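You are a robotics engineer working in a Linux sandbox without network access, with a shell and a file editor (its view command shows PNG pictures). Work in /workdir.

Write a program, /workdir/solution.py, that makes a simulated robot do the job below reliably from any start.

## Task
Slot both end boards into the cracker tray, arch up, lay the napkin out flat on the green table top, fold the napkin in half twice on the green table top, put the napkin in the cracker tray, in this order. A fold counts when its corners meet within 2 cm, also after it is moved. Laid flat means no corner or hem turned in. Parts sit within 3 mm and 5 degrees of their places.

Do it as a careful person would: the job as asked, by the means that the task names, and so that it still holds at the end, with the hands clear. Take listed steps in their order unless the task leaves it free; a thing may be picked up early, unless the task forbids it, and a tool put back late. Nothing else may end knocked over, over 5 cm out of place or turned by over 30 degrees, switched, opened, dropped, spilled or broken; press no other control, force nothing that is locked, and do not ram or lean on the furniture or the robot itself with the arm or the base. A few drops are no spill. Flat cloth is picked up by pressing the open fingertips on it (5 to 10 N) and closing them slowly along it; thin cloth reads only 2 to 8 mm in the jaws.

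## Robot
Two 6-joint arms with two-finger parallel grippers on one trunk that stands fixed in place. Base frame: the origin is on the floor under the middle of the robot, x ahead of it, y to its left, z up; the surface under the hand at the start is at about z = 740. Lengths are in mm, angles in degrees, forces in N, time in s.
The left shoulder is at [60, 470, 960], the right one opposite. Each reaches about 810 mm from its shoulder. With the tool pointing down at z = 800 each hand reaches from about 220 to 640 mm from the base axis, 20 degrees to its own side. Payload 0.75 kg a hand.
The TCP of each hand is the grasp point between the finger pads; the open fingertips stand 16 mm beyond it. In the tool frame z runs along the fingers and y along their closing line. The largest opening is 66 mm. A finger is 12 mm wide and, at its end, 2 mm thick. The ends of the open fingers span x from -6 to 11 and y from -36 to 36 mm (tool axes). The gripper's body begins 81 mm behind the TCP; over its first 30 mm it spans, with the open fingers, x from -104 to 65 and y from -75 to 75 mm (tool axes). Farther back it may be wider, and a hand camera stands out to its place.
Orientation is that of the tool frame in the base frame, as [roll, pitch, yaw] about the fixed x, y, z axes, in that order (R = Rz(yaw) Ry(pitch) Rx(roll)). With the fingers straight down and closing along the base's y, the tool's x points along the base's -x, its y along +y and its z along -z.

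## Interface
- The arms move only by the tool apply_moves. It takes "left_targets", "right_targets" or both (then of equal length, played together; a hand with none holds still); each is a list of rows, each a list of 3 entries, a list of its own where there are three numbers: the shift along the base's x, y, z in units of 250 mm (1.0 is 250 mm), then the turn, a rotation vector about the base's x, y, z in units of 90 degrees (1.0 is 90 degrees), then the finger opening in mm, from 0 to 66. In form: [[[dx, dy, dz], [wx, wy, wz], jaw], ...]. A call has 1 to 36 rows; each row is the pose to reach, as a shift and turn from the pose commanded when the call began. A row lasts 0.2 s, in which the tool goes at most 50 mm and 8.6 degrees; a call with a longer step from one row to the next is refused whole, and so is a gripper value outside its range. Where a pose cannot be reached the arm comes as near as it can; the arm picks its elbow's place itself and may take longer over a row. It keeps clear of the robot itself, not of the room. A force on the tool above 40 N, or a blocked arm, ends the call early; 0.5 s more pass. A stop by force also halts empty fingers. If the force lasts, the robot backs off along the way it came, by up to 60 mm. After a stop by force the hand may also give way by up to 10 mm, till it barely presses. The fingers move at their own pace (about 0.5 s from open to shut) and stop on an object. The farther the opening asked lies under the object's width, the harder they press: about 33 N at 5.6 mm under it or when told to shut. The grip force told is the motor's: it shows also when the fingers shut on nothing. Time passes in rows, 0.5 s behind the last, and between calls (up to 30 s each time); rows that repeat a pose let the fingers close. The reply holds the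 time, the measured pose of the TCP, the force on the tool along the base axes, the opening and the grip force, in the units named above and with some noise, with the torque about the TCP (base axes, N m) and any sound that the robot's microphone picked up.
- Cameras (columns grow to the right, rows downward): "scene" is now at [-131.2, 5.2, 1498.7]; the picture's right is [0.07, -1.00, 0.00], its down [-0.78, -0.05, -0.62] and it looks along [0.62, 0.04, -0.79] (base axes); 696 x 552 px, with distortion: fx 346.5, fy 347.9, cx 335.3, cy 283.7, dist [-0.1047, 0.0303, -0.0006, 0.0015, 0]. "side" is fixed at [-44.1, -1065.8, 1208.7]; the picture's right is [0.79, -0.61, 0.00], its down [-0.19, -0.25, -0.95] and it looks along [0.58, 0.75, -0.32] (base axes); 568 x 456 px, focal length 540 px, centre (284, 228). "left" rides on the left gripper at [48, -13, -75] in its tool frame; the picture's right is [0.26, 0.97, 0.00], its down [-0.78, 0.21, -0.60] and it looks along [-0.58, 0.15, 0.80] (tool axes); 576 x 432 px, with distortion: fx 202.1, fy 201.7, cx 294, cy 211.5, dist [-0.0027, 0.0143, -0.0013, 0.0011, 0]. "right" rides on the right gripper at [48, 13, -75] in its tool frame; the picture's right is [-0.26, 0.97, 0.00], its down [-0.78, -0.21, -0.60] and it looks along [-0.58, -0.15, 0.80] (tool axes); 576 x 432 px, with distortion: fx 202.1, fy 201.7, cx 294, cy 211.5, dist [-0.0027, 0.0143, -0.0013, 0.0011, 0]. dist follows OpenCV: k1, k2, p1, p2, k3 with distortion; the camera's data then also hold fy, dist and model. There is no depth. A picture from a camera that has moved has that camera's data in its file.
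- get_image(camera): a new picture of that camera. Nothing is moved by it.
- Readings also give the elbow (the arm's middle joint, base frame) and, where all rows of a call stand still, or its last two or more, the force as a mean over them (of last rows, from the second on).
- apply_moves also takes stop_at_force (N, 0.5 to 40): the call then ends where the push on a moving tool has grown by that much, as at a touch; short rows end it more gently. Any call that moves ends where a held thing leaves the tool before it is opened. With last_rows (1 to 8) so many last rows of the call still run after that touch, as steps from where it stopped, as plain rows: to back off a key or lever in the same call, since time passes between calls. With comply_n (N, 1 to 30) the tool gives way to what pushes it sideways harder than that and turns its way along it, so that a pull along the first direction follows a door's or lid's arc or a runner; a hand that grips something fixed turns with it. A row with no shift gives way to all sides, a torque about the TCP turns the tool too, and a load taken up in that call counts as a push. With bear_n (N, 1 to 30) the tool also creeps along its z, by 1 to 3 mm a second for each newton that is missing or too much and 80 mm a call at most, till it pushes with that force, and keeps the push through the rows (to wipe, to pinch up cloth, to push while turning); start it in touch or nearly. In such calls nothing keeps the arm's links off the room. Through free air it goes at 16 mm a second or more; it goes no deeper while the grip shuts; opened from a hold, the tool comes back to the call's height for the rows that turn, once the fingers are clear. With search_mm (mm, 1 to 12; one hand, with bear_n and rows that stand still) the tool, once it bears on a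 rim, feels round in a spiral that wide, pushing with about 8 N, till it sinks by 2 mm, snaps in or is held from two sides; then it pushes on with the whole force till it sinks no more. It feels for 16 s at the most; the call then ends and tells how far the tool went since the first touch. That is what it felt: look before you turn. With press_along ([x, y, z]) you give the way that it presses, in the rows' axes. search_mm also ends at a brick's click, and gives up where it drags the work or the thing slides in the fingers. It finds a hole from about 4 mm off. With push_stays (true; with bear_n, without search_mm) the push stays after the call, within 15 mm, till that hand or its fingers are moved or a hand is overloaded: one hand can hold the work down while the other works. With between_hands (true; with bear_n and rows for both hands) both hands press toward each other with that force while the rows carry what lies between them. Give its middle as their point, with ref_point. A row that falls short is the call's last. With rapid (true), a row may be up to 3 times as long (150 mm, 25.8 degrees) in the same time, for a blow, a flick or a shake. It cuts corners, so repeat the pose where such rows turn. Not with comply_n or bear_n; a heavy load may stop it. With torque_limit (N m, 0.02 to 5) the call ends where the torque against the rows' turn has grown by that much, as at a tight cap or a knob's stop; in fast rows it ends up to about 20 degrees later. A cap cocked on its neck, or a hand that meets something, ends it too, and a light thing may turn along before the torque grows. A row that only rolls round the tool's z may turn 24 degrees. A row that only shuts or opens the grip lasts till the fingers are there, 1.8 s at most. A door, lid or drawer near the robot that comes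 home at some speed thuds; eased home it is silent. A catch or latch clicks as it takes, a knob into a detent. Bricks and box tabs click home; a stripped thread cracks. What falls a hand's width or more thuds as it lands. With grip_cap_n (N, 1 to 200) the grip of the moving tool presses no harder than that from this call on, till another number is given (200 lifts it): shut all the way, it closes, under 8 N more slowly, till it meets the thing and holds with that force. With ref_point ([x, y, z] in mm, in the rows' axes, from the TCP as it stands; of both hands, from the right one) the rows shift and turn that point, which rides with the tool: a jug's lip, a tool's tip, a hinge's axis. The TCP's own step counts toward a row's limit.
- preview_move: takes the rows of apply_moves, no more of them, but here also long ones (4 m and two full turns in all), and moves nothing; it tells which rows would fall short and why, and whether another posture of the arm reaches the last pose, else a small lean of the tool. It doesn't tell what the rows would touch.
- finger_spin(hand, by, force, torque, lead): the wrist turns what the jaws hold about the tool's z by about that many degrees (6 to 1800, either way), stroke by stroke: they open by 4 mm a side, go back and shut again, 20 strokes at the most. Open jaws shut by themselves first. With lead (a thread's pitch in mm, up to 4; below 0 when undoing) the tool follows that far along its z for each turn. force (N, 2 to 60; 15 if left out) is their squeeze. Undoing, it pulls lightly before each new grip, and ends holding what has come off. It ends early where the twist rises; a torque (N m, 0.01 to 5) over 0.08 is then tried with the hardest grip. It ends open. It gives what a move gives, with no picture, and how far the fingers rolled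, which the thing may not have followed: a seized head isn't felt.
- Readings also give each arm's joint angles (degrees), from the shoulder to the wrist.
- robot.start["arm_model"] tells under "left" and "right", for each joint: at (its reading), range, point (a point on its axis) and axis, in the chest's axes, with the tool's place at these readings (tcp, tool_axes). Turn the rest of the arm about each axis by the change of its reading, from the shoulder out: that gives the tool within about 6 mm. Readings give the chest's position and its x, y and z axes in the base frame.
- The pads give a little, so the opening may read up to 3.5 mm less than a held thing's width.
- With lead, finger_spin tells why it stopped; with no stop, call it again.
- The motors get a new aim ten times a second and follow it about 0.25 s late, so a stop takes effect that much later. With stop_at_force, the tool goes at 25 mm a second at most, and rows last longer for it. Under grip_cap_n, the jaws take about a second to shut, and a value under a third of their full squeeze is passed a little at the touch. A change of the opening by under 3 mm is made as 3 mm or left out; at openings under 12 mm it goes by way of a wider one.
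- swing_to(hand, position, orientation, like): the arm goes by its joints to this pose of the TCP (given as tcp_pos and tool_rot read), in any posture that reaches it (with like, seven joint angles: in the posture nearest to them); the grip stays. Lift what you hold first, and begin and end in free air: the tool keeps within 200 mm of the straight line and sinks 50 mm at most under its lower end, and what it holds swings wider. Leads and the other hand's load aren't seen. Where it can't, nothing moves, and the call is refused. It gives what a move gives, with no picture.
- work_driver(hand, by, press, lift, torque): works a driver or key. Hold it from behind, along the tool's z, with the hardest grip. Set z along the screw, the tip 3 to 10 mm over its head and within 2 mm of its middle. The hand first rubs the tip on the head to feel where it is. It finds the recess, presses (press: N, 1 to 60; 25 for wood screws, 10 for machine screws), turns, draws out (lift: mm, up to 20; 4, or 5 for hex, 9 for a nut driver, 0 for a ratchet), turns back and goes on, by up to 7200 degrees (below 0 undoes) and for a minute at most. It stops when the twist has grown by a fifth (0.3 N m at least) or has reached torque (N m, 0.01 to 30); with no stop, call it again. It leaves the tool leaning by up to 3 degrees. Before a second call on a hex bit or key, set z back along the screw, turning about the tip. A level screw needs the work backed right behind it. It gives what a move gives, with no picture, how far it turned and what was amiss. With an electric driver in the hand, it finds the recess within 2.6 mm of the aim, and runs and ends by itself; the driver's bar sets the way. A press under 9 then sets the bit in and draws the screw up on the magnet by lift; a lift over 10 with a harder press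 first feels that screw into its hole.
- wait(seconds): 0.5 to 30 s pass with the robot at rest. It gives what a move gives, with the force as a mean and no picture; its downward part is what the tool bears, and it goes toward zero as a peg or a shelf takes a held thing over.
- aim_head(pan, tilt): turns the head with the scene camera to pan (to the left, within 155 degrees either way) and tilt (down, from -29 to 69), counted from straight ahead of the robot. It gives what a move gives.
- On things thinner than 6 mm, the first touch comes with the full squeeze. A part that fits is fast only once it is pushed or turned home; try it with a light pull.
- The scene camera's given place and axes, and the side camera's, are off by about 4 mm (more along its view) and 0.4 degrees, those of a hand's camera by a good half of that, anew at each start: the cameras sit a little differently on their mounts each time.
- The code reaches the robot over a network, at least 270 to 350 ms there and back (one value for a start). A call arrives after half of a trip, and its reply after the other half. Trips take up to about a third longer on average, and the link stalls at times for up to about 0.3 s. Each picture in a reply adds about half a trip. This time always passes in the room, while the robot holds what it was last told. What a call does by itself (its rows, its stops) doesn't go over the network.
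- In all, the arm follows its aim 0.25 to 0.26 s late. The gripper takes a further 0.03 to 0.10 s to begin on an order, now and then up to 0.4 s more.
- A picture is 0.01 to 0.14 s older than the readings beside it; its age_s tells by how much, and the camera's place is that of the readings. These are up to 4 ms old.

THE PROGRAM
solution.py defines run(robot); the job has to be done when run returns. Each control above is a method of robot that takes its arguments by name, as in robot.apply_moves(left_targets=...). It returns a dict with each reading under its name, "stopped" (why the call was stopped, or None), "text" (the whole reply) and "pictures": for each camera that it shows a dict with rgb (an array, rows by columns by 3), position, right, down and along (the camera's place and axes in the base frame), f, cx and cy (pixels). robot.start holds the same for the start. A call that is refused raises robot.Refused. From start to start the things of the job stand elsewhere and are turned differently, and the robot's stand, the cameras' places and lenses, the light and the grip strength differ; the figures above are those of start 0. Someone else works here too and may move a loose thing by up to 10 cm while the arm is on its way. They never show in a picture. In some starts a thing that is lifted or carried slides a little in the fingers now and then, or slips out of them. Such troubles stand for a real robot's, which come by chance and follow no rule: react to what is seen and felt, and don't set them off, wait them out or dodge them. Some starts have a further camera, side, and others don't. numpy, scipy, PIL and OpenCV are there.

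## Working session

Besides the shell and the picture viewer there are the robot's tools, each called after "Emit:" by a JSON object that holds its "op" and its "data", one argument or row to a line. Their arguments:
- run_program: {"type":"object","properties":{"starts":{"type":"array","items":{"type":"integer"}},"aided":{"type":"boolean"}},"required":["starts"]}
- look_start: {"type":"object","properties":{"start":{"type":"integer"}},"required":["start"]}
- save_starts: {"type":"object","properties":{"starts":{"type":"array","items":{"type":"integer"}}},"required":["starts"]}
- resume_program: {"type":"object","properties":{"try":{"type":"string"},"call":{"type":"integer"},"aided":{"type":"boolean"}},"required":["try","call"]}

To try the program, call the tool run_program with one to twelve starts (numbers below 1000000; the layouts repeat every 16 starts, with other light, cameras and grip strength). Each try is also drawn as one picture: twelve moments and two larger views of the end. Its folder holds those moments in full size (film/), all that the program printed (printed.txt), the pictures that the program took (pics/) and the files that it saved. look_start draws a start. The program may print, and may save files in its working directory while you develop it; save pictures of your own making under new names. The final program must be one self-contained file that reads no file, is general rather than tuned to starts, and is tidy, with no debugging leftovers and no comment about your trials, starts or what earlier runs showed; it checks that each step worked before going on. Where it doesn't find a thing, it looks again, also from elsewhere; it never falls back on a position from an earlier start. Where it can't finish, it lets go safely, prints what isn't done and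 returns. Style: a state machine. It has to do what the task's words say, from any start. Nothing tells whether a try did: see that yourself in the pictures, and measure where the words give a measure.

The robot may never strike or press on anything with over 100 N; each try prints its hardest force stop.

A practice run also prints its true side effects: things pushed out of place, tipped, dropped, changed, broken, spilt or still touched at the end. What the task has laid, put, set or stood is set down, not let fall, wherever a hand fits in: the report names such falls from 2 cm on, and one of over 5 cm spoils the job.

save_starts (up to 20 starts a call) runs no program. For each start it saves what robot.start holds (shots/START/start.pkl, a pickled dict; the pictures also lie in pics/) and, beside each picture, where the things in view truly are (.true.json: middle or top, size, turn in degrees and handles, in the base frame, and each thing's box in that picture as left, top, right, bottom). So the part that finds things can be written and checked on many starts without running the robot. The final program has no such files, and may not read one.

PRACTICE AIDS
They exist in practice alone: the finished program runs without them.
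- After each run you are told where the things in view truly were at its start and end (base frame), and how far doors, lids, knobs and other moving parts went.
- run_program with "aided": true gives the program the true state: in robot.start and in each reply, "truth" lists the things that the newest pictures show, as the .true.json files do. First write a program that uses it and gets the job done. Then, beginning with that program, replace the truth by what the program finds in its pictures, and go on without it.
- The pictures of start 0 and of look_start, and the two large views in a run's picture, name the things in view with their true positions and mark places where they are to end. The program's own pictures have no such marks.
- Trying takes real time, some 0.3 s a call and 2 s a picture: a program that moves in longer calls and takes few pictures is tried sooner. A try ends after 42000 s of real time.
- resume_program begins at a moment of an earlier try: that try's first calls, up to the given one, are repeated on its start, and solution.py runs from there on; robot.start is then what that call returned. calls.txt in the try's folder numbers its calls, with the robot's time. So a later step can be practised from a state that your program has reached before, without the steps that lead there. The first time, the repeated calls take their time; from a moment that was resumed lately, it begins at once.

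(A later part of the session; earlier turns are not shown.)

```bash
cd /workdir; cat src/e_reach.py src/g_cloth.py
```

```text
# ---------------------------------------------------------------- the table at one look, and where the hands can go

PLATFORM_X, PLATFORM_TOP, NEAREST_TOUCH, LOW_THINGS = 176.0, 828.0, 230.0, 68.0
DOWN = [0.0, 0.0, -1.0]
PINCH_GAP, STROKE_GAP, SCOOP_GAP, FULL_GAP = 46.0, 12.0, 50.0, 66.0


def tip_pose(point, yaw, lean=0.0, toward=None):
    """Like tool_pose, for the point between the fingertips."""
    return tool_pose(point, yaw, lean, toward) @ pose([-PAD_X, 0, -TIP])


def touch_pose(point, yaw, lean, toward, gap):
    """Like tool_pose, for the lowest part of the fingertips."""
    rotation = tool_pose((0, 0, 0), yaw, lean, toward)[:3, :3]
    ends = box([-1.0, 9.4], [-gap / 2, gap / 2], [TIP]) @ rotation.T
    return pose(point - ends[ends[:, 2] < ends[:, 2].min() + 0.3].mean(axis=0), rotation)


def tip_of(T):
    return apply(T, [PAD_X, 0, TIP])


def tilt_of(T):
    """By how many degrees the fingertip on the tool's +y side stands higher than the other."""
    return math.degrees(math.asin(T[2, 1]))


def about_tips(T, swing):
    """The pose turned about its fingertips by a rotation vector."""
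    return pose(tip_of(T) + turn(swing) @ (T[:3, 3] - tip_of(T)), turn(swing) @ T[:3, :3])


def tipped(T, angle):
    """The pose with its tilt grown by this angle."""
    return about_tips(T, unit(np.cross(T[:3, 1], UP)) * angle)


def hand_points(gap):
    """Points on the outside of the hand behind the fingertips, in the tool's axes."""
    half, carriers = gap / 2, min(gap / 2 + 56, 75)
    return np.vstack([box([-8, 16], [-half - 11, half + 11], [-5]), box([-17, 23], [-half - 24, half + 24], [-30]),
                      box([-25, 31], [-carriers, 0, carriers], [-48]), box([70], [-25, 0, 25], [-72, -110]),
                      box([-35, 15, 62], [-76, -38, 0, 38, 76], [-78, -110]),
                      box([-106, -70], [-35, 0, 35], [-92, -130, -170, -215])])


def depth_in(mask):
    """For each cell, how many cells it lies inside the mask; below 0 outside."""
    return ndimage.distance_transform_edt(mask) - ndimage.distance_transform_edt(~mask)


def cloth_mask(shot, chart, z, allowed):
    """The chart's cells that the gingham covers: its yellow checks and what is not green round them."""
    pixels = chart.pixels(shot, z)
    red, yellow, light = (shot.sample(image, pixels) for image in (shot.red, shot.yellow, shot.light))
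    other = (red > 0.095) & (red < 0.42) & (light * np.exp(red) > 0.8) & shot.clear(pixels) & allowed
    checks = other & (yellow > 0.3)
    pale = other & (red < 0.24) & (light > 0.7)
    near = 18 / chart.cell
    other = grown(grown(other, 2), -2)
    parts = patches(grown(checks & grown(pale, near), 1.9 * near) & grown(other, -2))
    if not parts:
        return None
    core = max(parts, key=lambda part: np.sum(part & checks))
    if np.sum(core & checks) * chart.cell ** 2 < 250:
        return None
    return ndimage.binary_fill_holes(grown(core, 3) & other)


class Table:
    """The table top in a picture of the scene camera: the napkin, the free space and the height of all else."""

    def __init__(self, shot, tray):
        self.chart = chart = Chart((60, 960), (-760, 760), 2.0)
        green, top = table_region(shot, chart)
        pixels = chart.pixels(shot, TABLE_Z)
        light, self.yellow = shot.sample(shot.light, pixels), shot.sample(shot.yellow, pixels)
        self.red = shot.sample(shot.rgb[..., 0], pixels) / shot.table_rgb[0]
        lit = (green & (light > 0.8)).sum(axis=1)
        self.near = chart.x[np.argmax(lit > 0.45 * np.maximum(green.sum(axis=1), 200)), 0]
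        top &= chart.x >= self.near
        rim = apply(tray, box([-127, 127], [-130, 130], [0, 45]))
        beside = ~chart.polygon(np.vstack([rim, shot.on_level(shot.pixels(rim))]))
        self.cloth = cloth_mask(shot, chart, TABLE_Z + 1, grown(top, 12) & beside)
        free = green | ~shot.clear(pixels) | (False if self.cloth is None else grown(self.cloth, 4))
        free = grown(grown(free, 4), -4) & beside & top
        front = (chart.x < self.near + 8) & (chart.y < chart.y[top].max() - 10)
        self.berth = chart.cell * depth_in(free | front & beside)
        depth = chart.cell * ndimage.distance_transform_edt(~(free | front))
        paper = grown(grown(~free & (self.yellow < -0.09) & (light > 0.85), -3), 24)
        height = np.where(paper | ~top, np.minimum(3.3 * depth, 280), np.minimum(8 * depth, LOW_THINGS))
        height[~beside] = LOW_THINGS
        height[chart.polygon(apply(tray, box([-112, 112], [-107, 107], [0])))] = TRAY_FLOOR
        height[chart.x < PLATFORM_X] = PLATFORM_TOP - TABLE_Z
        self.height = TABLE_Z + ndimage.maximum_filter(height, 7)

    def at(self, image, points):
        cells = np.clip(self.chart.cells(points).round().astype(int), 0, np.array(image.shape) - 1)
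        return image[cells[..., 0], cells[..., 1]]

    def admits(self, T, gap):
        """Whether a hand at this pose keeps clear of the table and of what stands on it."""
        points = apply(T, hand_points(gap))
        return np.all(points[:, 2] > self.at(self.height, points) + 4)

    def crowding(self, points, margin, front):
        """By how many mm each set of points comes too near to other things, and reaches over this front line."""
        return (np.maximum(margin - self.at(self.berth, points).min(axis=-1), 0),
                np.maximum(front - points[..., 0].min(axis=-1), 0))

    def bears(self, arm, T, gap):
        """The arm's slack for setting the fingertips down in this pose; below 0 if it cannot."""
        if tip_of(T)[0] < max(NEAREST_TOUCH, self.near + 4):
            return -1.0
        slack = min(arm.slack(T), arm.slack(shifted(T, UP * 45))) - 3
        return slack if slack < 0 or self.admits(T, gap) else -1.0

    def stances(self, arm, point, along, gap=PINCH_GAP):
        """(cost, pose) for both open fingertips on the table about a point, closing along a bearing."""
        found = []
        for yaw, lean in itertools.product((along + 90, along - 90), range(-45, 46, 5)):
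            T = touch_pose(np.array([point[0], point[1], TABLE_Z]), yaw, lean, yaw, gap)
            slack = self.bears(arm, T, gap)
            if slack > 0:
                found.append(((lean / 25) ** 2 + effort(arm, T, slack), T))
        return found

    def scoops(self, arm, point, inward):
        """(cost, pose) for fingers that point inward, the lower one under an edge that stands up at a point."""
        found = []
        for lean, side, skew in itertools.product((42, 36, 30), (90, -90), (0, -15, 15, -30, 30)):
            toward = bearing(inward) + skew
            T = touch_pose(np.array([point[0], point[1], TABLE_Z]), toward + side, lean, toward, SCOOP_GAP)
            slack = min(self.bears(arm, T, SCOOP_GAP), arm.slack(backed(T)) - 3)
            if slack > 0:
                found.append(((42 - lean) / 10 + (skew / 20) ** 2 + effort(arm, T, slack), T))
        return found

    def holds(self, arm, point, yaw, aim, last, twist):
        """(cost, pose) for the shut fingertips at a point in the air, best pointing along aim, coming from the last pose."""
        found, outward = [], bearing(np.asarray(point) - SHOULDER[arm.name])
        roll, low, upright = arm.joints(last)[5], point[2] < TABLE_Z + 25, aim[2] < -0.99
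        leans = [(0, 0, 0)] + [(0, lean, outward + side) for lean in range(8, 81, 8)
                               for side in (0, -35, 35, -70, 70, -120, 120, 180) if abs(side) < 60 or lean < 40]
        if upright:
            leans += [(off, lean, yaw + off + side) for lean in range(6, 49, 6) for side in (0, 180)
                      for off in ({0, -twist, twist, -twist / 2, twist / 2} if low else (0,))]
        else:
            leans += [(0, lean, bearing(aim) + side) for lean in range(10, 51, 8) for side in (0, -20, 20)]
        for off, lean, toward in leans:
            T = tip_pose(point, yaw + off, lean, toward)
            slack = arm.slack(T)
            if slack > 4 and abs(arm.joints(T)[5] - roll) < 120 and self.admits(T, PINCH_GAP if low and upright else 12):
                found.append((math.degrees(math.acos(min(T[:3, 2] @ aim, 1))) / 30 + abs(off) / 40 + apart(T, last)[1] / 60
                              + max(14 - slack, 0) / 4 + 2 * (low and upright and askew(T)), T))
        return found

    def carry(self, start, stations, twist=0.0):
        """Paths of poses from the start poses through stations (per arm: fingertip point, yaw and aim), or None."""
        paths, last = {arm: [] for arm in start}, start
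        for station in stations:
            found = best_together({arm: self.holds(arm, *station[arm], last[arm], twist) for arm in start}, 12)
            if found is None or any(arm.slack(blend(last[arm], T, part)) < 1
                                    for arm, T in found[1].items() for part in (0.25, 0.5, 0.75)):
                return None
            last = found[1]
            for arm, T in last.items():
                paths[arm].append(T)
        return paths

    def strokes(self, arm, start, end):
        """(cost, first pose) for fingertips that slide over the table from one point to another."""
        found = []
        outward = bearing(max(start - SHOULDER[arm.name], end - SHOULDER[arm.name], key=np.linalg.norm))
        for off, lean, side in itertools.product((0, -40, 40, -80, 80), range(0, 55, 9), (0, -45, 45, 180)):
            first = touch_pose(start, outward + 180 + off, lean, outward + side, STROKE_GAP)
            slack = self.bears(arm, shifted(first, end - start), STROKE_GAP) if lean or not side else -1.0
            for part in (0, 0.5):
                slack = slack if slack < 0 else min(slack, self.bears(arm, shifted(first, part * (end - start)), STROKE_GAP))
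            if slack > 0:
                found.append(((lean / 25) ** 2 + (off / 90) ** 2 + max(11 - slack, 0) / 6, first))
        return found


def backed(T):
    """The pose drawn back along its fingers."""
    return T @ pose([0, 0, -55])


def effort(arm, T, slack):
    """A cost for a pose near the end of the arm's reach or of its wrist's roll."""
    return max(11 - slack, 0) / 6 + (max(abs(arm.joints(T)[5]) - 100, 0) / 50) ** 2


def askew(T):
    return abs(tilt_of(T)) > 0.6


def hands_apart(poses, gap):
    if len(poses) < 2:
        return True
    wrists = [apply(T, box([0], [0], [-115, -145, -175, -WRIST_TO_TCP])) for T in poses]
    bodies = [apply(T, hand_points(gap)) for T in poses]
    return math.dist(wrists[0][-1], wrists[1][-1]) > 185 and all(spatial.distance.cdist(a, b).min() > least for a, b, least in (
        (*bodies, 34), (wrists[0], bodies[1], 63), (wrists[1], bodies[0], 63)))


def best_together(options, gap):
    """The cheapest (cost, pose per arm) of each arm's options with which the hands keep apart, or None."""
    lists = [sorted(found, key=lambda option: option[0])[:24] for found in options.values()]
    for choice in sorted(itertools.product(*lists), key=lambda choice: sum(option[0] for option in choice)):
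        if hands_apart([option[1] for option in choice], gap):
            return sum(option[0] for option in choice), {arm: option[1] for arm, option in zip(options, choice)}
    return None


# ---------------------------------------------------------------- the napkin as the scene camera shows it

SIDE, CHECK_PERIOD = 340.0, 29.4


class Cloth:
    """The napkin's outline on the table, the four straight sides that fit it best, and the run of its checks."""

    def __init__(self, table):
        self.chart = table.chart
        self.outline = self.find_outline(table)
        mask = np.zeros(table.cloth.shape, np.uint8)
        mask = cv2.fillPoly(mask, [np.round(self.chart.cells(self.outline)[:, ::-1] * 16).astype(np.int32)], 1, shift=4) > 0
        self.points = self.chart.place(np.argwhere(mask))
        self.share = cv2.contourArea(self.outline[:, :2].astype(np.float32)) / SIDE ** 2
        self.middle = self.points.mean(axis=0)
        self.depth = self.chart.cell * (depth_in(mask) - np.where(mask, 1, 0))
        self.hull = np.sort(spatial.ConvexHull(self.outline[:, :2]).vertices)
        self.grain = self.find_grain(table.yellow, mask)
        self.corners, self.ragged = self.fit_sides()
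        self.lengths = np.linalg.norm(np.roll(self.corners, -1, axis=0) - self.corners, axis=1)
        self.blunt = spatial.distance.cdist(self.corners, self.outline).min(axis=1)
        self.peaks = self.outline[(self.outline @ (self.corners - np.roll(self.corners, 2, axis=0)).T).argmax(axis=0)]
        self.skew = np.linalg.norm(self.corners[0] - self.corners[2]) - np.linalg.norm(self.corners[1] - self.corners[3])

    def find_outline(self, table):
        """Points round the cloth, counter-clockwise, where the picture's red falls off most steeply."""
        contour = max(cv2.findContours(table.cloth.astype(np.uint8), cv2.RETR_LIST, cv2.CHAIN_APPROX_NONE)[0], key=len)
        contour = contour[:, 0, ::-1].copy()
        rough = self.chart.place(contour if cv2.contourArea(contour, oriented=True) > 0 else contour[::-1])
        rough = ndimage.gaussian_filter1d(rough, 1.0, axis=0, mode="wrap")
        outward = np.cross(ndimage.gaussian_filter1d(rough, 2.0, axis=0, order=1, mode="wrap"), UP)
        outward /= np.linalg.norm(outward, axis=1, keepdims=True) + 1e-9
        steps = np.arange(-8.0, 4.1)
        red = self.chart.value(table.red, (rough[:, None] + steps[:, None] * outward[:, None]).reshape(-1, 3))
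        fall = np.maximum(-np.diff(red.reshape(len(rough), -1), axis=1), 0) ** 2 + 1e-5
        fall = ndimage.gaussian_filter1d(fall, 1.0, axis=0, mode="wrap")
        return rough + outward * (fall @ (steps[1:] - 0.5) / fall.sum(axis=1))[:, None]

    def find_grain(self, yellow, mask):
        """Per cell a complex number: its angle is four times the checks' bearing, its size (to 1) how plain they are."""
        window = ndimage.find_objects(mask.astype(np.uint8))[0]
        inside, x, y = grown(mask, -1)[window], self.chart.x[window], self.chart.y[window]

        def mean(image):
            return cv2.GaussianBlur((image * inside).astype(np.float32), (0, 0), 17 / self.chart.cell)

        weight = mean(1.0) + 1e-3
        signal, grain = yellow[window] - mean(yellow[window]) / weight, np.zeros(mask.shape, complex)
        for angle in range(0, 180, 10):
            phase = 2 * math.pi / CHECK_PERIOD * (x * heading(angle)[0] + y * heading(angle)[1])
            power = mean(signal * np.cos(phase)) ** 2 + mean(signal * np.sin(phase)) ** 2
            grain[window] += power * np.exp(4j * math.radians(angle))
        grain[window] /= weight * mean(signal ** 2) + 1e-6
        return grain

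    def fit_sides(self):
        """Corners (counter-clockwise from near right), and how far the outline strays from the side after each."""
        yaw = wrap(cv2.minAreaRect(self.outline[self.hull, :2].astype(np.float32))[2], 90)
        normals = np.array([heading(yaw - 90 + 90 * k) for k in range(4)])
        behind = (self.outline @ normals.T).max(axis=0) - self.outline @ normals.T
        lines, ragged = [], []
        for k, normal in enumerate(normals):
            along = np.cross(UP, normal)
            points = self.outline[behind.argmin(axis=1) == k]
            if len(points) < 8:
                points = self.outline[np.argsort(behind[:, k])[:8]]
            u, v = points @ along, points @ normal
            slope, level = 0.0, np.percentile(v, 70)
            for scale in (12, 6, 3, 2):
                slope, level = np.polyfit(u, v, 1, w=1 / (1 + ((v - slope * u - level) / scale) ** 2))
            slope = np.clip(slope, -0.6, 0.6)
            lines.append(np.r_[(normal - slope * along)[:2], level])
            ragged.append(np.percentile(np.abs(v - slope * u - level), 97))
        lines = np.array(lines)
        corners = [np.linalg.solve(lines[[k - 1, k], :2], lines[[k - 1, k], 2]) for k in range(4)]
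        return np.c_[corners, np.full(4, TABLE_Z)], np.array(ragged)

    @property
    def nearly_open(self):
        return self.share > 0.8 and self.lengths.min() > 260 and self.blunt.max() < 45

    def flaws(self, front):
        """How far the napkin is from lying flat and square behind this front line; under 1 it does."""
        return max((SIDE - self.lengths.min()) / 8, self.blunt.max() / 10, self.ragged.max() / 8, abs(self.skew) / 14,
                   (1 - self.share) / 0.03, (front + 8 - self.outline[:, 0].min()) / 4)

    def tips(self):
        """Indices of the outline's points at which its convex hull turns."""
        kept = self.hull
        while len(kept) > 3:
            before, here, after = (self.outline[np.roll(kept, step)] for step in (1, 0, -1))
            areas = np.cross(here - before, after - here)[:, 2]
            if np.min(areas / np.linalg.norm(after - before, axis=1)) > 6:
                break
            kept = np.delete(kept, np.argmin(areas / np.linalg.norm(after - before, axis=1)))
        return kept

    def edges(self, leading):
        """(cost, start, end) of stretches of the outline, counter-clockwise; the more like a whole hem, the cheaper."""
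        found = []
        for i, j in itertools.permutations(self.tips(), 2):
            a, b = self.outline[i], self.outline[j]
            length, along = np.linalg.norm(b - a), unit(b - a)
            outward = np.cross(along, UP)
            off = (np.roll(self.outline, -i, axis=0)[:(j - i) % len(self.outline) + 1] - a) @ outward
            if not 140 < length < 420 or off.max() > 50:
                continue
            strip = a + np.linspace(0.1, 0.9, 12)[:, None] * (b - a) - 16 * outward
            turned = (self.grain * np.exp(-4j * math.radians(bearing(along)))).real
            beyond = np.mean(np.abs((self.points[::7] - (a + b) / 2) @ along) > length / 2 + 10)
            found.append((abs(length - SIDE) / (20 if self.nearly_open else 45) + np.mean(np.maximum(off, -0.6 * off)) / 5 + 6 * beyond
                          + 2.5 * (1 - min(self.chart.value(turned, strip).mean(), 1)) + 2 * max(outward @ leading, 0), a, b))
        return sorted(found, key=lambda edge: edge[0])

    def spot(self, target, along, gap, margin):
        """The point nearest the target at which both open fingertips stand this far inside the outline."""
        steps = np.arange(-90, 91, 2.0)
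        points = (target + np.stack(np.meshgrid(steps, steps, [0.0]), axis=-1)).reshape(-1, 3)
        depth = [self.chart.value(self.depth, points + part * gap / 2 * heading(along)) for part in (-1, 0, 1)]
        points = points[np.min(depth, axis=0) >= margin]
        return points[np.linalg.norm(points - target, axis=1).argmin()] if len(points) else None
```

```bash
cd /workdir; cat src/h_plans.py
```

```text
# ---------------------------------------------------------------- plans for the napkin

CORNER_INSET, HEM_INSET, CREASE_INSET, STACK_INSET = 15.0, 13.0, 16.0, 21.0
UPPER_INSET, UPPER_SHIFT, LOWER_INSET = 18.0, 20.0, 6.0
WHOLE_HANG, HALF_HANG, STACK_HANG, WHOLE_SPAN = 290.0, 155.0, 180.0, 298.0
DRAW_GAP, HEM_DRAW, HEM_LEAD = 36.0, 40.0, 35.0


class Lay:
    """A way to lay down cloth that hangs from the hands: they come down while they draw it along the table."""

    def __init__(self, end, line, way, run):
        self.end, self.line, self.way, self.run = np.array([end[0], end[1], TABLE_Z]), line, way, run
        self.across, self.travel = heading(line), heading(line + 90 * way)

    def rectangle(self, width, length):
        """Points round the patch of table that reaches back from the hands' last place."""
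        u, v = np.meshgrid(np.linspace(-length, 0, 13), np.linspace(-width / 2, width / 2, 13))
        rim = (np.abs(v) == width / 2) | (u == 0) | (u == -length)
        return self.end + u[rim, None] * self.travel + v[rim, None] * self.across

    def descent(self, length, low):
        """Marks (way still to go, height) for the point between the hands, from hanging free to this low one."""
        first, second = np.array([[self.run, length + 12], [self.run - 45, length - 18]])
        return [first, second, (second + low) / 2, low]

    def fold_course(self):
        return self.places(self.descent(HALF_HANG, (max(self.run - 1.3 * HALF_HANG - 30, 12), 15)) + [(0, 6)])

    def hem_course(self, length=WHOLE_HANG, lead=HEM_LEAD, draw=HEM_DRAW):
        """For cloth held near its leading end: the hands set it down short of its place and then draw it on."""
        return self.places(self.descent(length, (lead + draw - 4, 20)) + [(lead + draw, 3), (lead, 3)])

    def places(self, marks):
        return [self.end - back * self.travel + UP * height for back, height in marks]


class Pair:
    """Two hands that hold cloth between them, and how each is turned to the line from right to left."""

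    def __init__(self, poses, ease=2.0, flat=()):
        self.poses, self.ease, self.flat = poses, ease, flat
        left, right = (tip_of(T) for _, T in sorted(poses.items(), key=lambda item: item[0].name))
        self.middle, self.line, self.span = (left + right) / 2, bearing(left - right), np.linalg.norm((left - right)[:2])

    def station(self, middle, line=None):
        swing = 0.0 if line is None else wrap(line - self.line)
        half = heading(self.line + swing) * (self.span - self.ease) / 2
        return {arm: (middle + (half if arm.name == "left" else -half) + UP * arm.floor, tool_yaw(T) + swing,
                      rot_z(swing) @ T[:3, 2] if arm in self.flat else DOWN) for arm, T in self.poses.items()}

    def outward(self, arm):
        return heading(self.line) * (1 if arm.name == "left" else -1)


def strain(lay, span, height, lead=0.0):
    """A cost that grows as the hands get toward the end of their reach in a lay."""
    cost = 0.0
    for middle, easy in ((lay.end - lead * lay.travel, 640), (lay.end - lay.run * lay.travel, 770 - 0.15 * height)):
        for name, sign in (("left", 0.5), ("right", -0.5)):
            cost += (max(math.dist((middle + sign * span * lay.across)[:2], SHOULDER[name][:2]) - easy, 0) / 35) ** 2
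    return cost


def pinch_strain(name, point, ridge):
    """A rough cost of an arm's reach for a pinch whose ridge runs in this direction."""
    x, y = (point - SHOULDER[name])[:2]
    along, across = abs(x * ridge[0] + y * ridge[1]), x * ridge[1] - y * ridge[0]
    return (max(math.hypot(max(along - 110, 0), across) - 550, 0) / 12) ** 2


def scoop_strain(name, point, inward):
    """A rough cost of an arm's reach for fingers that point inward under an edge."""
    wrist = point - 70 * inward
    return (max(math.dist(wrist[:2], SHOULDER[name][:2]) - 560, 0) / 12) ** 2 + (max(200 - wrist[0], 0) / 15) ** 2


def lays(table, width, length, lines, ways, runs, overhang):
    """(cost, lay) of the lays that leave cloth of this size on the free table; overhang is the mm that cost 1."""
    ends = np.stack(np.meshgrid(np.arange(230, 700, 10.0), np.arange(-130, 300, 12.0), [0.0]), axis=-1).reshape(-1, 1, 3)
    front = max(table.near, NEAREST_TOUCH - 12)
    for line, way in itertools.product(lines, ways):
        shape = Lay((0, 0), line, way, 0)
        near, over = table.crowding(ends + shape.rectangle(width, length), 12, front + 8)
        costs = near / 6 + over / overhang + table.crowding(ends + shape.rectangle(width, 1), 0, front + 20)[1]
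        swept = [table.crowding(ends + shape.rectangle(width, run), 4, PLATFORM_X + 22) for run in runs]
        swept = np.array([(near + over) / 10 + (max(runs) - run) / 35 for (near, over), run in zip(swept, runs)])
        costs = costs + swept.min(axis=0)
        for k in np.flatnonzero(costs < costs.min() + 6):
            yield costs[k], Lay(ends[k, 0], line, way, runs[swept[:, k].argmin()])


def best_lay(table, pair, ranked, course_of, outlook=lambda lay: 0.0, lift=True, twist=0.0):
    """The best (cost, lay, paths) of the first few (cost, lay) that are unlike each other; outlook adds a cost."""
    plans, tried = [], []
    for cost, lay in sorted(ranked, key=lambda item: item[0]):
        if len(tried) >= 30 or plans and (len(tried) >= 8 or min(plan[0] for plan in plans) < cost + 0.6):
            break
        if any(np.linalg.norm(lay.end - other.end) + 100 * np.linalg.norm(lay.travel - other.travel) < 22 for other in tried):
            continue
        tried.append(lay)
        ahead, course = outlook(lay), course_of(lay)
        top = np.array([pair.middle[0], pair.middle[1], course[0][2]])
        stations = [pair.station(pair.middle + UP * 30), pair.station(top)] if lift else []
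        stations.append(pair.station((top + course[0]) / 2 + UP * 15, pair.line + wrap(lay.line - pair.line) / 2))
        stations += [pair.station(place, lay.line) for place in course]
        paths = ahead < np.inf and table.carry(pair.poses, stations, twist)
        if paths:
            plans.append((cost + ahead + 0.7 * sum(askew(path[-1]) for path in paths.values()), lay, paths))
    return min(plans, key=lambda plan: plan[0], default=None)


def free_middle(table):
    """The middle of the place where the napkin has most room to lie open within both arms' reach."""
    def cost(item):
        return item[0] + (np.linalg.norm(item[1].end - [400 + SIDE / 2, 50, TABLE_Z]) / 50) ** 2

    lay = min(lays(table, SIDE + 20, SIDE, [90], [-1], [SIDE], 6), key=cost)[1]
    return lay.end - SIDE / 2 * lay.travel


def openings(table, home, way, span):
    """(cost, lay) of the lays that spread the whole napkin, toward the robot (way 1) or away from it."""
    return [(cost + (np.linalg.norm(lay.end - SIDE / 2 * lay.travel - home) / 45) ** 2
             + ((lay.line - 90) / 25) ** 2 + strain(lay, span, WHOLE_HANG, HEM_LEAD), lay)
            for cost, lay in lays(table, SIDE + 10, SIDE, (70, 80, 90, 100, 110), [way], (360, 385, 410), 8)]


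def hem_first(table, paths, travel):
    """The paths of a hem course with the fingers pointing ahead while they come down, so that the hem lands ahead."""
    def pointing(arm, T):
        ahead = math.degrees(math.asin(T[:3, 2] @ travel))
        turned = (about_tips(T, np.cross(travel, UP) * max(lean - ahead, 0)) for lean in (26, 18, 10))
        return next((P for P in turned if arm.slack(P) > 3 and table.admits(P, 2)), T)

    return {arm: path[:-3] + [pointing(arm, T) for T in path[-3:-1]] + path[-2:] for arm, path in paths.items()}


def plan_opening(table, pair, home, way):
    """(lay, paths) that lay hanging cloth out open, in this way if it can be."""
    for way in (way, -way):
        plan = best_lay(table, pair, openings(table, home, way, pair.span), Lay.hem_course, lift=False, twist=36)
        if plan:
            return plan[1], hem_first(table, plan[2], plan[1].travel)
    raise Setback("there is no room to lay the napkin out")


def plan_lift(table, pair, home):
    """Paths that lift held cloth off the table, with the hands side by side over its free middle; or None."""
    top = np.array([min(home[0], 420), min(home[1], 90), TABLE_Z + SIDE + 30])
    swing = wrap(90 - pair.line)
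    return table.carry(pair.poses, [pair.station(pair.middle + UP * 30)] + [
        pair.station(pair.middle + (top - pair.middle) * [part ** 2, part ** 2, part], pair.line + swing * part ** 2)
        for part in (0.45, 0.75, 1.0)])


def edge_grasps(table, cloth, arms, a, b, margin):
    """(cost, poses) to pinch the cloth at both ends of a stretch of its outline, for either order of the hands."""
    ends, found = [], []
    for tip, along in ((a, unit(b - a)), (b, unit(a - b))):
        spots = [(cloth.spot(tip, bearing(along) + 90 + skew, PINCH_GAP, margin), skew) for skew in (0, -15, 15, -30, 30, -50, 50)]
        ends.append((tip, along, [(spot, skew) for spot, skew in spots if spot is not None]))
    for order in (ends, ends[::-1]):
        if order[0][1][1] < 0.3:
            found.append(best_together({arm: [
                (0.5 * cost + (abs(skew) / 25) ** 1.5 + max(np.linalg.norm(spot - tip) - 44, 0) / 15, T) for spot, skew in spots
                for cost, T in table.stances(arm, spot, bearing(along) + 90 + skew)]
                for arm, (tip, along, spots) in zip(arms, order)}, PINCH_GAP))
    return [grasp for grasp in found if grasp and Pair(grasp[1]).span > 110]


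def plan_hang(table, cloth, arms, home, leading, margin):
    """(poses, way to lay) for the best edge to lift the napkin by; or None."""
    lay_cost = {way: min(cost for cost, _ in openings(table, home, way, WHOLE_SPAN)) for way in (1, -1)}
    plans = []
    for cost, a, b in cloth.edges(leading)[:8]:
        if plans and cost > min(plan[0] for plan in plans) - 0.3:
            break
        for effort, poses in edge_grasps(table, cloth, arms, a, b, margin):
            pair = Pair(poses)
            way = 1 if np.cross(b - a, UP) @ heading(pair.line + 90) > 0 else -1
            if plan_lift(table, pair, home):
                plans.append((cost + 0.4 * effort + 0.15 * (lay_cost[way] - min(lay_cost.values())), poses, way))
    return min(plans, key=lambda plan: plan[0])[1:] if plans else None


def plan_drag(table, cloth, arms, goal):
    """{arm: (first pose, shift)} for a stroke that slides the napkin toward a goal by its foremost part; or None."""
    shift, options = goal - cloth.middle, []
    inner = cloth.points[table.chart.value(cloth.depth, cloth.points) > 16]
    for arm, ahead in itertools.product(arms, (200, 50, 0) if len(inner) else ()):
        start = inner[np.linalg.norm(inner - cloth.middle - ahead * unit(shift), axis=1).argmin()]
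        for part in (1.0, 0.8, 0.6):
            found = table.strokes(arm, start, start + part * shift)
            options += [(cost + 10 * (1 - part) + (200 - ahead) / 150, {arm: (T, part * shift)}) for cost, T in found]
            if found:
                break
    return min(options, key=lambda option: option[0])[1] if options else None


def hem_pull(table, cloth, arms, hem):
    """(cost, strokes) that pull a hem straight and out to where it belongs, or None."""
    a, b, c, d = np.roll(cloth.corners, -hem, axis=0)
    peaks, along = np.roll(cloth.peaks, -hem, axis=0)[:2], unit(b - a + c - d)
    outward = np.cross(along, UP)
    starts = [cloth.spot(peak, 0, 0, 13) for peak in peaks]
    goals = (c + d) / 2 + SIDE * outward + np.outer([-1, 1], along) * (SIDE / 2 + 3)
    least = np.max((peaks - goals) @ outward)
    for extra in (28, 18, 8, -4, -20, -40):
        ends = goals + outward * max(extra, least)
        shifts, found = ends - peaks, []
        if table.at(table.berth, ends).min() < 4 or ends[:, 0].min() < table.near + 4:
            continue
        for order in ([0, 1], [1, 0]):
            if unit(starts[order[0]] - starts[order[1]])[1] > -0.3:
                choice = best_together({arm: table.strokes(arm, starts[k], starts[k] + shifts[k])
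                                        for arm, k in zip(arms, order)}, STROKE_GAP)
                if choice:
                    found.append((choice[0] + (28 - extra) / 10, {arm: (choice[1][arm], shifts[k]) for arm, k in zip(arms, order)}))
        if found:
            return min(found, key=lambda option: option[0])
    return None


def plan_smoothing(table, cloth, arms, pulled):
    """(strokes, outward direction) for the hem that most needs pulling, given the directions pulled so far; or None."""
    plans = []
    for hem in range(4):
        a, b, c, d = np.roll(cloth.peaks, -hem, axis=0)
        outward = unit(a + b - c - d)
        pull = hem_pull(table, cloth, arms, hem)
        if pull and max(np.linalg.norm(shift) for _, shift in pull[1].values()) > 10:
            drawn = sum(shift @ outward for _, shift in pull[1].values())
            gain = (1.5 * max(SIDE - math.dist(a, b), 0) + cloth.ragged[hem] + 0.4 * abs(cloth.skew)
                    + 0.5 * min(max(2 * SIDE - math.dist(a, d) - math.dist(b, c), 0), 0.6 * drawn))
            plans.append((pull[0] - gain * 0.35 ** sum(outward @ old > 0.7 for old in pulled), pull[1], outward))
    return min(plans, key=lambda plan: plan[0])[1:] if plans else None


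def fold_grasp(table, arms, ends, insets, skews=(0, -12, 12, -24, 24)):
    """The best (cost, poses) to pinch a fold line this far inside its two ends, or None."""
    found = []
    for order in ([0, 1], [1, 0]):
        inward = unit(ends[order[1]] - ends[order[0]])
        if inward[1] < 0.3:
            found.append(best_together({arm: [(cost + (skew / 15) ** 2, T) for skew in skews for cost, T in table.stances(
                arm, ends[k] + sign * inward * (insets[k] + PINCH_GAP / 2 * math.sin(math.radians(abs(skew)))),
                bearing(inward) + 90 + skew)] for arm, k, sign in zip(arms, order, (1, -1))}, PINCH_GAP))
    return min(((*f, {}) for f in found if f), key=lambda f: f[0], default=None)


def doubled_grasp(table, arms, hems, crease):
    """The best (cost, poses, {arm: pose that draws the upper hem back}) to lift two layers by a fold line, or None."""
    found, inward = [], unit(crease - hems)
    along = bearing(inward) + 90
    for at_hems, at_crease in (arms, arms[::-1]):
        if inward[1] * (1 if at_hems.name == "left" else -1) > 0.35:
            continue
        upper = [(cost, T) for cost, T in table.stances(at_hems, hems + inward * UPPER_INSET, along)
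                 if table.bears(at_hems, shifted(T, inward * UPPER_SHIFT), PINCH_GAP) > 0]
        options = {at_hems: [(cost, T) for cost, T in table.stances(at_hems, hems + inward * LOWER_INSET, along)
                             if T[:3, 2] @ inward > 0.55],
                   at_crease: table.stances(at_crease, crease - inward * CREASE_INSET, along)}
        grasp = upper and best_together({arm: options[arm] for arm in arms}, PINCH_GAP)
        if grasp:
            cost, first = min(((cost + apart(T, grasp[1][at_hems])[1] / 90, T) for cost, T in upper), key=lambda option: option[0])
            found.append((grasp[0] + cost, grasp[1], {at_hems: (first, inward * UPPER_SHIFT)}))
    return min(found, key=lambda grasp: grasp[0], default=None)


def stack_grasps(table, arm, corner, inward):
    """(cost, pose) to pinch the folded napkin at the corner where its four corners lie."""
    found, tip = [], corner + inward * math.sqrt(2) * STACK_INSET
    for skew in (0, -22, 22, -45, 45):
        point = tip + heading(bearing(inward) + skew) * PINCH_GAP / 2
        found += [(cost + abs(skew) / 25, T) for cost, T in table.stances(arm, point, bearing(inward) + skew)]
    return sorted(found, key=lambda option: option[0])


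def next_fold(table, arms, lay, roughly):
    """The cost of pinching the napkin for its second fold after this lay."""
    crease, hems, inward = lay.end + 12 * lay.travel, lay.end - HALF_HANG * lay.travel, lay.travel
    if roughly:
        return min((pinch_strain(scooping, hems, inward) + pinch_strain(pinching, crease, inward) + scoop_strain(scooping, hems, inward)
                    for scooping, pinching, side in (("left", "right", 1), ("right", "left", -1)) if inward[1] * side < 0.35))
    grasp = doubled_grasp(table, arms, hems, crease)
    return 0.4 * grasp[0] if grasp else np.inf


def next_carry(table, arm, lay, side, roughly):
    """The cost of pinching the napkin's four corners after this lay, with the first fold's hems to this side."""
    corner, inward = lay.end - HALF_HANG * lay.travel + side * lay.across * SIDE / 4, unit(lay.travel - side * lay.across)
    if roughly:
        return pinch_strain(arm.name, corner + 50 * inward, np.cross(inward, UP)) / 4
    grasps = stack_grasps(table, arm, corner, inward)
    return 0.4 * grasps[0][0] if grasps else np.inf


def plan_fold(table, arms, corners, open_side):
    """(grasp poses, ridge poses, lay, paths) that halve the napkin; open_side is where the hems of a first fold lie, or None."""
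    middles, second = (corners + np.roll(corners, -1, axis=0)) / 2, open_side is not None
    choices = sorted((middles[[0, 2]], middles[[1, 3]]), key=lambda ends: np.linalg.norm(ends[0] - ends[1]))
    if second:
        grasps = [doubled_grasp(table, arms, *sorted(choices[0], key=lambda end: -end @ open_side))]
    else:
        grasps = [fold_grasp(table, arms, ends, (HEM_INSET, HEM_INSET)) for ends in choices]
    for _, poses, ridges in sorted(filter(None, grasps), key=lambda grasp: grasp[0]):
        pair = Pair(poses, ease=0.0)

        def outlook(lay, roughly=False):
            if second:
                return next_carry(table, arms[1], lay, np.sign(open_side @ heading(pair.line)), roughly)
            return next_fold(table, arms, lay, roughly)

        lines = [line for line in pair.line + np.arange(-90, 91, 15) if -10 < wrap(line - 90) + 90 < 190]
        goal = np.array([400, 20, TABLE_Z] if second else [430, 75, TABLE_Z])
        ranked = [(cost + (np.linalg.norm(lay.end - 70 * lay.travel - goal) / 70) ** 2 + strain(lay, pair.span, HALF_HANG)
                   + (wrap(lay.line - pair.line) / 50) ** 2 + outlook(lay, True), lay)
                  for cost, lay in lays(table, pair.span + 30, HALF_HANG + 8, lines, (1, -1), (200, 225, 250), 1)]
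        plan = best_lay(table, pair, ranked, Lay.fold_course, outlook)
        if plan:
            return poses, ridges, plan[1], plan[2]
    raise Setback("there is no way to fold the napkin where it lies")


def plan_stowing(table, arm, corner, inward, tray):
    """(grasp pose, lay, paths) that carry the folded napkin by a corner and lay it along a diagonal of the tray."""
    plans, high = [], TABLE_Z + LOW_THINGS + STACK_HANG + 50
    for cost, T in stack_grasps(table, arm, corner, inward)[:12:3]:
        start = tip_of(T)
        for diagonal in yaw_of(tray) + np.array([45, 135, 225, 315]):
            lay = Lay(tray[:3, 3] + heading(diagonal) * (SIDE / 2 / math.sqrt(2) + 5), diagonal - 90, 1, SIDE / math.sqrt(2) + 24)
            course = [place + UP * TRAY_FLOOR for place in lay.hem_course(STACK_HANG, math.sqrt(2) * STACK_INSET + DRAW_GAP / 2, 22)]
            over = np.array([course[0][0], course[0][1], high])
            top = np.array([start[0], start[1], high]) + inward * 60
            swing = wrap(diagonal + 180 - bearing(inward))
            for swing in (swing, swing - 360 * np.sign(swing))[:1 + (abs(swing) > 120)]:
                marks = [(start + UP * 30, 0), (top, 0)] + [(top + part * (over - top), part) for part in (0.33, 0.67, 1)]
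                paths = table.carry({arm: T}, [{arm: (place + UP * arm.floor, tool_yaw(T) + part * swing, DOWN)}
                                               for place, part in marks + [(place, 1) for place in course]], 20)
                if paths:
                    last = paths[arm][-1]
                    plans.append((cost + abs(swing) / 120 + 8 * (1 + last[2, 2]) + 2 * askew(last), T, lay, paths))
    if not plans:
        raise Setback("there is no way to take the napkin to the tray")
    _, T, lay, paths = min(plans, key=lambda plan: plan[0])
    return T, lay, hem_first(table, paths, lay.travel)
```

```bash
cd /workdir; cat src/i_hands.py src/j_job.py
```

```text
# ---------------------------------------------------------------- handling cloth

PINCH_FORCE, THINNEST_CLOTH, THICKEST_CLOTH, HEM_DIP, RIDGE_GAP = 12.0, 1.0, 16.0, 5.0, 28.0


def holds_cloth(arm):
    return arm.jaw == 0 and THINNEST_CLOTH < arm.gap <= THICKEST_CLOTH


class Hands:
    """What the fingers do with cloth."""

    def __init__(self, rig):
        self.rig = rig

    def approach(self, poses, jaw):
        self.rig.travel({arm: shifted(T, UP * 45) for arm, T in poses.items()}, jaw=jaw, height=860)
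        self.rig.move({arm: shifted(T, UP * (arm.floor + 12)) for arm, T in poses.items()}, speed=120)
        self.rig.move({arm: shifted(T, UP * (arm.floor + 3)) for arm, T in poses.items()}, speed=50)

    def feel_floor(self, arms):
        """Notes the height at which the fingertips read when they bear on the table."""
        for arm in arms:
            edge = apply(arm.pose, box([-1.0, 9.4], [0.0], [TIP]))[:, 2].min() - TABLE_Z - 0.5
            arm.floor = float(np.clip(edge, -7.0, arm.floor + 4.0))

    def bear(self, rows, force):
        """Bears on the table through rows of (pose, opening) for each arm."""
        return self.rig.play({arm: [(arm.joints(T), jaw) for T, jaw in steps] for arm, steps in rows.items()},
                             bear_n=force, press_along=DOWN)

    @staticmethod
    def righted(arm, angle):
        """The arm's pose, tipped by as much of this angle as a row and the arm's reach allow."""
        poses = (tipped(arm.pose, part * np.clip(angle, -7, 7)) for part in (1.0, 0.7, 0.4))
        return next((T for T in poses if arm.slack(T) > 0), arm.pose)

    def pinch(self, arms, gap, force):
        """Bears on the cloth with both open fingertips alike and shuts them; returns the arms that hold nothing."""
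        self.bear({arm: [(arm.pose, gap)] * 3 for arm in arms}, force)
        level = {arm: self.righted(arm, -1.3 * tilt_of(arm.pose)) for arm in arms}
        self.bear({arm: [(T, gap)] * 3 + [(T, 0.0)] for arm, T in level.items()}, force)
        if any(arm.gap > THICKEST_CLOTH for arm in arms):
            self.bear({arm: [(arm.pose, 0.0)] for arm in arms}, force)
        self.feel_floor(arms)
        return [arm for arm in arms if not holds_cloth(arm)]

    def take(self, poses):
        """Pinches the cloth with these poses and lifts it a little; a hand that misses tries once more."""
        self.approach(poses, PINCH_GAP)
        empty = self.pinch(poses, PINCH_GAP, PINCH_FORCE)
        if empty:
            self.bear({arm: [(arm.pose, PINCH_GAP + 8)] for arm in empty}, 6)
            empty = self.pinch(empty, PINCH_GAP + 8, PINCH_FORCE + 4)
        if empty:
            self.unpinch(poses)
            raise Setback("the fingers did not get hold of the napkin")
        self.follow({arm: [shifted(arm.pose, UP * 18)] for arm in poses}, speed=80)

    def shift_upper(self, arm, T, shift):
        """Pinches the upper layer alone, sets it down this far on and smooths it again."""
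        self.approach({arm: T}, PINCH_GAP)
        if self.pinch([arm], PINCH_GAP, PINCH_FORCE):
            self.unpinch([arm])
            raise Setback("the fingers did not get hold of the upper layer")
        start = shifted(arm.pose, (tip_of(T) - arm.tip) * [1, 1, 0])
        self.follow({arm: [shifted(arm.pose, UP * 22 + start[:3, 3] - arm.pose[:3, 3] + 0 * shift)]}, speed=80)
        self.follow({arm: [shifted(start, shift + UP * height) for height in (14, 3)]}, speed=50)
        self.unpinch([arm])

    def raise_ridge(self, arm, T):
        """Draws all layers up into an arch between the fingertips, with a light touch, and leaves it standing."""
        self.approach({arm: T}, FULL_GAP)
        self.bear({arm: [(arm.pose, FULL_GAP)] * 3}, 4)
        level = self.righted(arm, -1.3 * tilt_of(arm.pose))
        self.bear({arm: [(level, FULL_GAP)] * 3 + [(level, RIDGE_GAP)]}, 4)
        self.feel_floor([arm])
        self.rise([arm])

    def scoop(self, arm, T):
        """Slips the lower finger into an arch and takes the cloth by its faces."""
        T = shifted(T, UP * (arm.floor + 4))
        self.rig.travel({arm: backed(T)}, jaw=SCOOP_GAP, height=850)
        self.rig.move({arm: [blend(backed(T), T, 0.7), T]}, speed=70)
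        self.rig.grip([arm], 0.0)
        arm.scooping = True

    def follow(self, paths, first=0, last=None, **options):
        """Moves along a stretch of planned paths with the cloth in the fingers."""
        reply = self.rig.move({arm: path[first:last] for arm, path in paths.items()}, **options)
        if not all(map(holds_cloth, paths)):
            raise Setback("the napkin slipped from the fingers")
        if reply["stopped"] or any(apart(arm.pose, path[first:last][-1])[0] > 40 for arm, path in paths.items()):
            raise Setback("the hands fell short with the napkin")

    def lay_fold(self, paths, travel):
        """Lifts cloth by its fold line, lets it come to rest, lays it down and lets go."""
        self.follow(paths, 0, -4, speed=130, hold=3)
        self.follow(paths, -4, None, speed=110)
        self.release(paths, 14 * travel)

    def lay_out(self, paths, travel):
        """Lays down cloth that hangs from near its leading end, and draws that straight with the leading fingertips."""
        self.follow(paths, 0, -6, speed=130, hold=3)
        self.follow(paths, -6, -3, speed=110)
        self.follow(paths, -3, -1, speed=60)
        self.bear({arm: [(arm.pose, 0.0)] * 2 for arm in paths}, 4)
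        rows = {}
        for arm, (*_, down, end) in paths.items():
            first = self.righted(arm, -HEM_DIP * np.sign(down[:3, 1] @ travel) - tilt_of(arm.pose))
            end = shifted(end, UP * (tip_of(first) - tip_of(end))[2])
            last = next((T for T in [tipped(end, tilt_of(first) - tilt_of(end))] if arm.slack(T) > 0), end)
            rows[arm] = [(first, 0.0)] + [(blend(first, last, part), DRAW_GAP) for part in (0, 0.25, 0.5, 0.75, 1, 1)]
        self.bear(rows, 4)
        self.rise(paths)

    def stretch(self, moving, holding):
        """Draws one hand away from the other until the cloth between them is taut."""
        pair = Pair({arm: arm.pose for arm in (moving, holding)})
        outward = pair.outward(moving)
        if pair.span < WHOLE_SPAN - 20:
            self.rig.move({moving: [shifted(moving.pose, outward * step) for step in (-8, 3)]}, speed=50, hold=1)
            self.rig.move({moving: shifted(moving.pose, outward * (WHOLE_SPAN - pair.span))}, speed=25, stop_at_force=5)
        if not (holds_cloth(moving) and holds_cloth(holding)):
            raise Setback("the napkin slipped from the fingers")

    def rise(self, arms, sweep=(0.0, 0.0, 0.0)):
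        paths = {}
        for arm in arms:
            away = -40 * unit(arm.pose[:3, 2] * [1, 1, 0]) if arm.scooping else np.array(sweep)
            paths[arm], arm.scooping = [arm.nearest(shifted(arm.pose, away + UP * height)) for height in (6, 70)], False
        self.rig.move(paths, speed=110)

    def release(self, arms, sweep=(0.0, 0.0, 0.0)):
        """Opens the fingers a little and draws them off the cloth."""
        self.rig.grip(arms, 16.0)
        self.rise(arms, sweep)

    def unpinch(self, arms):
        """Opens the fingers on the table, so that they smooth out what they had drawn up, and lifts them."""
        self.bear({arm: [(arm.pose, 0.0)] * 2 + [(arm.pose, PINCH_GAP)] for arm in arms}, 5)
        self.rise(arms)

    def draw(self, strokes):
        """Sets the fingertips on the cloth and slides it along the table: for each arm a first pose and a shift."""
        self.approach({arm: first for arm, (first, _) in strokes.items()}, STROKE_GAP)
        self.bear({arm: [(arm.pose, STROKE_GAP)] * 2 for arm in strokes}, 4)
        self.rig.move({arm: shifted(arm.pose, shift) for arm, (_, shift) in strokes.items()},
                      speed=100, hold=1, bear_n=4, press_along=DOWN)
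        self.rise(strokes)


# ---------------------------------------------------------------- the job

class Job:
    """The state machine: each state is a method that returns the name of the next."""

    def __init__(self, robot):
        self.rig = Rig(robot)
        self.arms = self.left, self.right = self.rig.left, self.rig.right
        self.joiner, self.hands = Joiner(self.rig, self.right), Hands(self.rig)
        self.tray, self.seated, self.racked = None, [], [-1, 1]
        self.table, self.cloth, self.home, self.goal = None, None, None, None
        self.leading, self.pulled, self.open_sides = np.zeros(3), [], []
        self.slot, self.rack_moved, self.setbacks = None, pose(), {}

    def run(self):
        state = "orient"
        while state != "done":
            try:
                state = getattr(self, state)()
            except Setback as setback:
                print(f"{state}: {setback}")
                self.setbacks[state] = self.setbacks.get(state, 0) + 1
                if self.setbacks[state] > 4:
                    break

    def park(self, *arms):
        """Takes the hands up and aside, out of the scene camera's view of the table."""
        goals = {arm: tool_pose([270, 480 if arm is self.left else -520, 1080], 180) for arm in arms}
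        goals = {arm: T for arm, T in goals.items() if apart(arm.pose, T)[0] > 30}
        if goals:
            self.rig.travel(goals)

    def survey(self):
        """A picture of the table, with the tray's place brought up to date."""
        shot = self.rig.look()
        if self.tray is not None:
            tray = tray_bodies(self.tray[0].frame.world, self.seated)
            if best_fit([shot], [tray], outline=(5, 3), edge=(2, 1.5))[1] > 0.55:
                self.tray = tray
                return shot
        T = find_tray(shot, self.seated)
        if T is None:
            raise Setback("the tray is not to be seen")
        self.tray = tray_bodies(T, self.seated)
        return shot

    def orient(self):
        """Finds the tray, and calibrates both arms and all cameras on it."""
        rig, left, right = self.rig, self.left, self.right
        self.park(left, right)
        rig.call("aim_head", pan=0.0, tilt=52.0)
        self.survey()
        tray = self.tray[0].frame.world
        middle, views = tray[:3, 3] + UP * 20, []
        for group in ([(right, middle + [-80, -40, 350], 180, 8), (left, [380, 330, 1000], 90, 52)],
                      [(right, middle + [-60, 230, 260], 90, 48)],
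                      [(right, middle + [40, -120, 280], 90, 0), (left, [450, 150, 1000], 45, 50)],
                      [(right, middle + [-100, -200, 300], 230, 45), (left, [330, 20, 1000], 100, 45)]):
            rig.travel({arm: arm.nearest(viewing_pose(middle, np.array(eye), yaw, slant)) for arm, eye, yaw, slant in group})
            for arm, *_ in group:
                shot = rig.look(arm, 15, 5)
                mount = measure_mount(shot, arm)
                if fit([shot], [Body(TRAY, Frame(tray))], outline=(40, 30, 20, 10, 5)).min() > 0.5:
                    views.append((arm, arm.q.copy(), shot, mount))
        self.park(left, right)
        self.tray = tray_bodies(calibrate(rig, rig.look(), views, tray), ())
        return "fetch_board"

    def fetch_board(self):
        """Takes the nearest board out of the rack."""
        self.park(self.right)
        shot = self.survey()
        rack = find_rack(shot, self.racked, self.tray)
        if rack is None:
            raise Setback("the rack is not to be seen")
        self.slot = self.free_slots(rack[0].frame.world)[0]
        rack = self.joiner.take(rack, *plan_fetch(self.right, rack, self.tray, self.slot), self.tray)
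        table = Table(shot, self.tray[0].frame.world)
        move, T = plan_pull(self.right, rack, self.joiner.grip, self.tray, table, self.rack_moved)
        if not np.allclose(move, pose()):
            self.joiner.pull(T)
            self.rack_moved = self.rack_moved @ move
        self.racked = self.racked[1:]
        self.joiner.lift()
        return "seat_board"

    def free_slots(self, rack):
        """The empty slots, the one farther from the rack first."""
        tray = self.tray[0].frame.world
        return sorted({-1, 1} - set(self.seated), key=lambda side: -apart(tray @ slot_pose(side), rack)[0])

    def seat_board(self):
        """Slots the board in the hand into the tray."""
        if self.setbacks.get("seat_board"):
            self.survey()
        ways = ways_to_seat(self.right, self.right.pose, self.joiner.grip, self.tray, self.slot)
        if not ways:
            raise Setback("the slot is out of reach")
        tray = self.joiner.seat(self.tray, ways[0][1], self.seated)
        self.seated.append(self.slot)
        self.tray = tray_bodies(tray[0].frame.world, self.seated)
        return "fetch_board" if self.racked else "spread"

    def view_napkin(self):
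        self.park(*self.arms)
        self.table = Table(self.survey(), self.tray[0].frame.world)
        if self.table.cloth is None:
            raise Setback("the napkin is not to be seen")
        self.cloth = Cloth(self.table)
        return self.table, self.cloth

    def spread(self):
        """Looks at the napkin and decides how to get it flat."""
        table, cloth = self.view_napkin()
        self.home, self.open_sides = free_middle(table), []
        if cloth.flaws(table.near) < 1 + 0.15 * len(self.pulled):
            return "fold"
        if cloth.nearly_open and len(self.pulled) < 3:
            return "smooth"
        self.goal = self.home
        return "drag" if np.linalg.norm(cloth.middle - self.home) > 130 else "hang"

    def drag(self):
        """Slides the napkin over the table by its foremost part, which also loosens a heap."""
        strokes = plan_drag(self.table, self.cloth, self.arms, self.goal)
        if strokes is None:
            raise Setback("the napkin is out of reach")
        self.hands.draw(strokes)
        self.leading = np.zeros(3)
        return "spread"

    def hang(self):
        """Lifts the napkin by the ends of its most hem-like edge, stretches it and lays it out."""
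        margin = CORNER_INSET + 5 * self.setbacks.get("hang", 0) % 15
        plan = plan_hang(self.table, self.cloth, self.arms, self.home, self.leading, margin)
        if plan is None:
            self.goal = self.home + [0, 220, 0]
            return "drag"
        poses, way = plan
        self.hands.take(poses)
        paths = plan_lift(self.table, self.pair(), self.home)
        if paths is None:
            raise Setback("the napkin cannot be lifted")
        self.hands.follow(paths, speed=130, hold=2)
        self.hands.stretch(self.left, self.right)
        lay, paths = plan_opening(self.table, self.pair(), self.home, way)
        self.hands.lay_out(paths, lay.travel)
        self.leading, self.pulled = lay.travel, []
        return "spread"

    def smooth(self):
        """Pulls the hem straight that needs it most, with the fingertips on its two corners."""
        plan = plan_smoothing(self.table, self.cloth, self.arms, self.pulled)
        if plan is None:
            return "hang"
        self.hands.draw(plan[0])
        self.pulled.append(plan[1])
        return "spread"

    def set_down(self):
        """Lays what the hands still hold of the napkin on the free middle of the table."""
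        holding = [arm for arm in self.arms if holds_cloth(arm)]
        if holding and max(arm.tip[2] for arm in holding) > TABLE_Z + 70:
            self.park(*(arm for arm in self.arms if arm not in holding))
            middle, paths = np.mean([arm.tip for arm in holding], axis=0), None
            for reach in (1.0, 0.5, 0.0):
                first, last = self.home + [90 * reach, 0, middle[2] - TABLE_Z], self.home + [-110 * reach, 0, 10]
                paths = paths or self.table.carry({arm: arm.pose for arm in holding}, [
                    {arm: (arm.tip + first + part * (last - first) - middle, tool_yaw(arm.pose), DOWN) for arm in holding}
                    for part in (0.0, 0.5, 1.0)])
            self.rig.move(paths or {arm: arm.nearest(shifted(arm.pose, UP * (TABLE_Z + 70 - middle[2]))) for arm in holding},
                          speed=110)
        low = [arm for arm in self.arms if arm in holding or arm.tip[2] < TABLE_Z + 30]
        if low:
            self.hands.release(low)
        return "spread"

    def pair(self):
        return Pair({arm: arm.pose for arm in self.arms})

    def fold(self):
        """Pinches the napkin's middle line at both ends, lifts it and lays the doubled cloth down."""
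        open_side = self.open_sides[0] if self.open_sides else None
        poses, ridges, lay, paths = plan_fold(self.table, self.arms, self.cloth.corners, open_side)
        for arm, (T, shift) in ridges.items():
            self.hands.shift_upper(arm, T, shift)
        self.hands.take(poses)
        self.hands.lay_fold(paths, lay.travel)
        self.open_sides = [rot_z(lay.line - Pair(poses).line) @ side for side in self.open_sides] + [-lay.travel]
        return "check_fold"

    def check_fold(self):
        self.view_napkin()
        return "fold" if len(self.open_sides) < 2 else "stow"

    def stow(self):
        """Carries the folded napkin by the corner where its four corners lie, and lays it in the tray."""
        cloth = self.cloth
        k = np.argmax(cloth.corners @ sum(self.open_sides))
        T, lay, paths = plan_stowing(self.table, self.right, cloth.corners[k],
                                     unit(cloth.corners[k - 2] - cloth.corners[k]), self.tray[0].frame.world)
        self.hands.take({self.right: T})
        self.hands.lay_out(paths, lay.travel)
        return "inspect"

    def inspect(self):
        self.park(*self.arms)
        self.survey()
        return "done"


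def run(robot):
    Job(robot).run()
```

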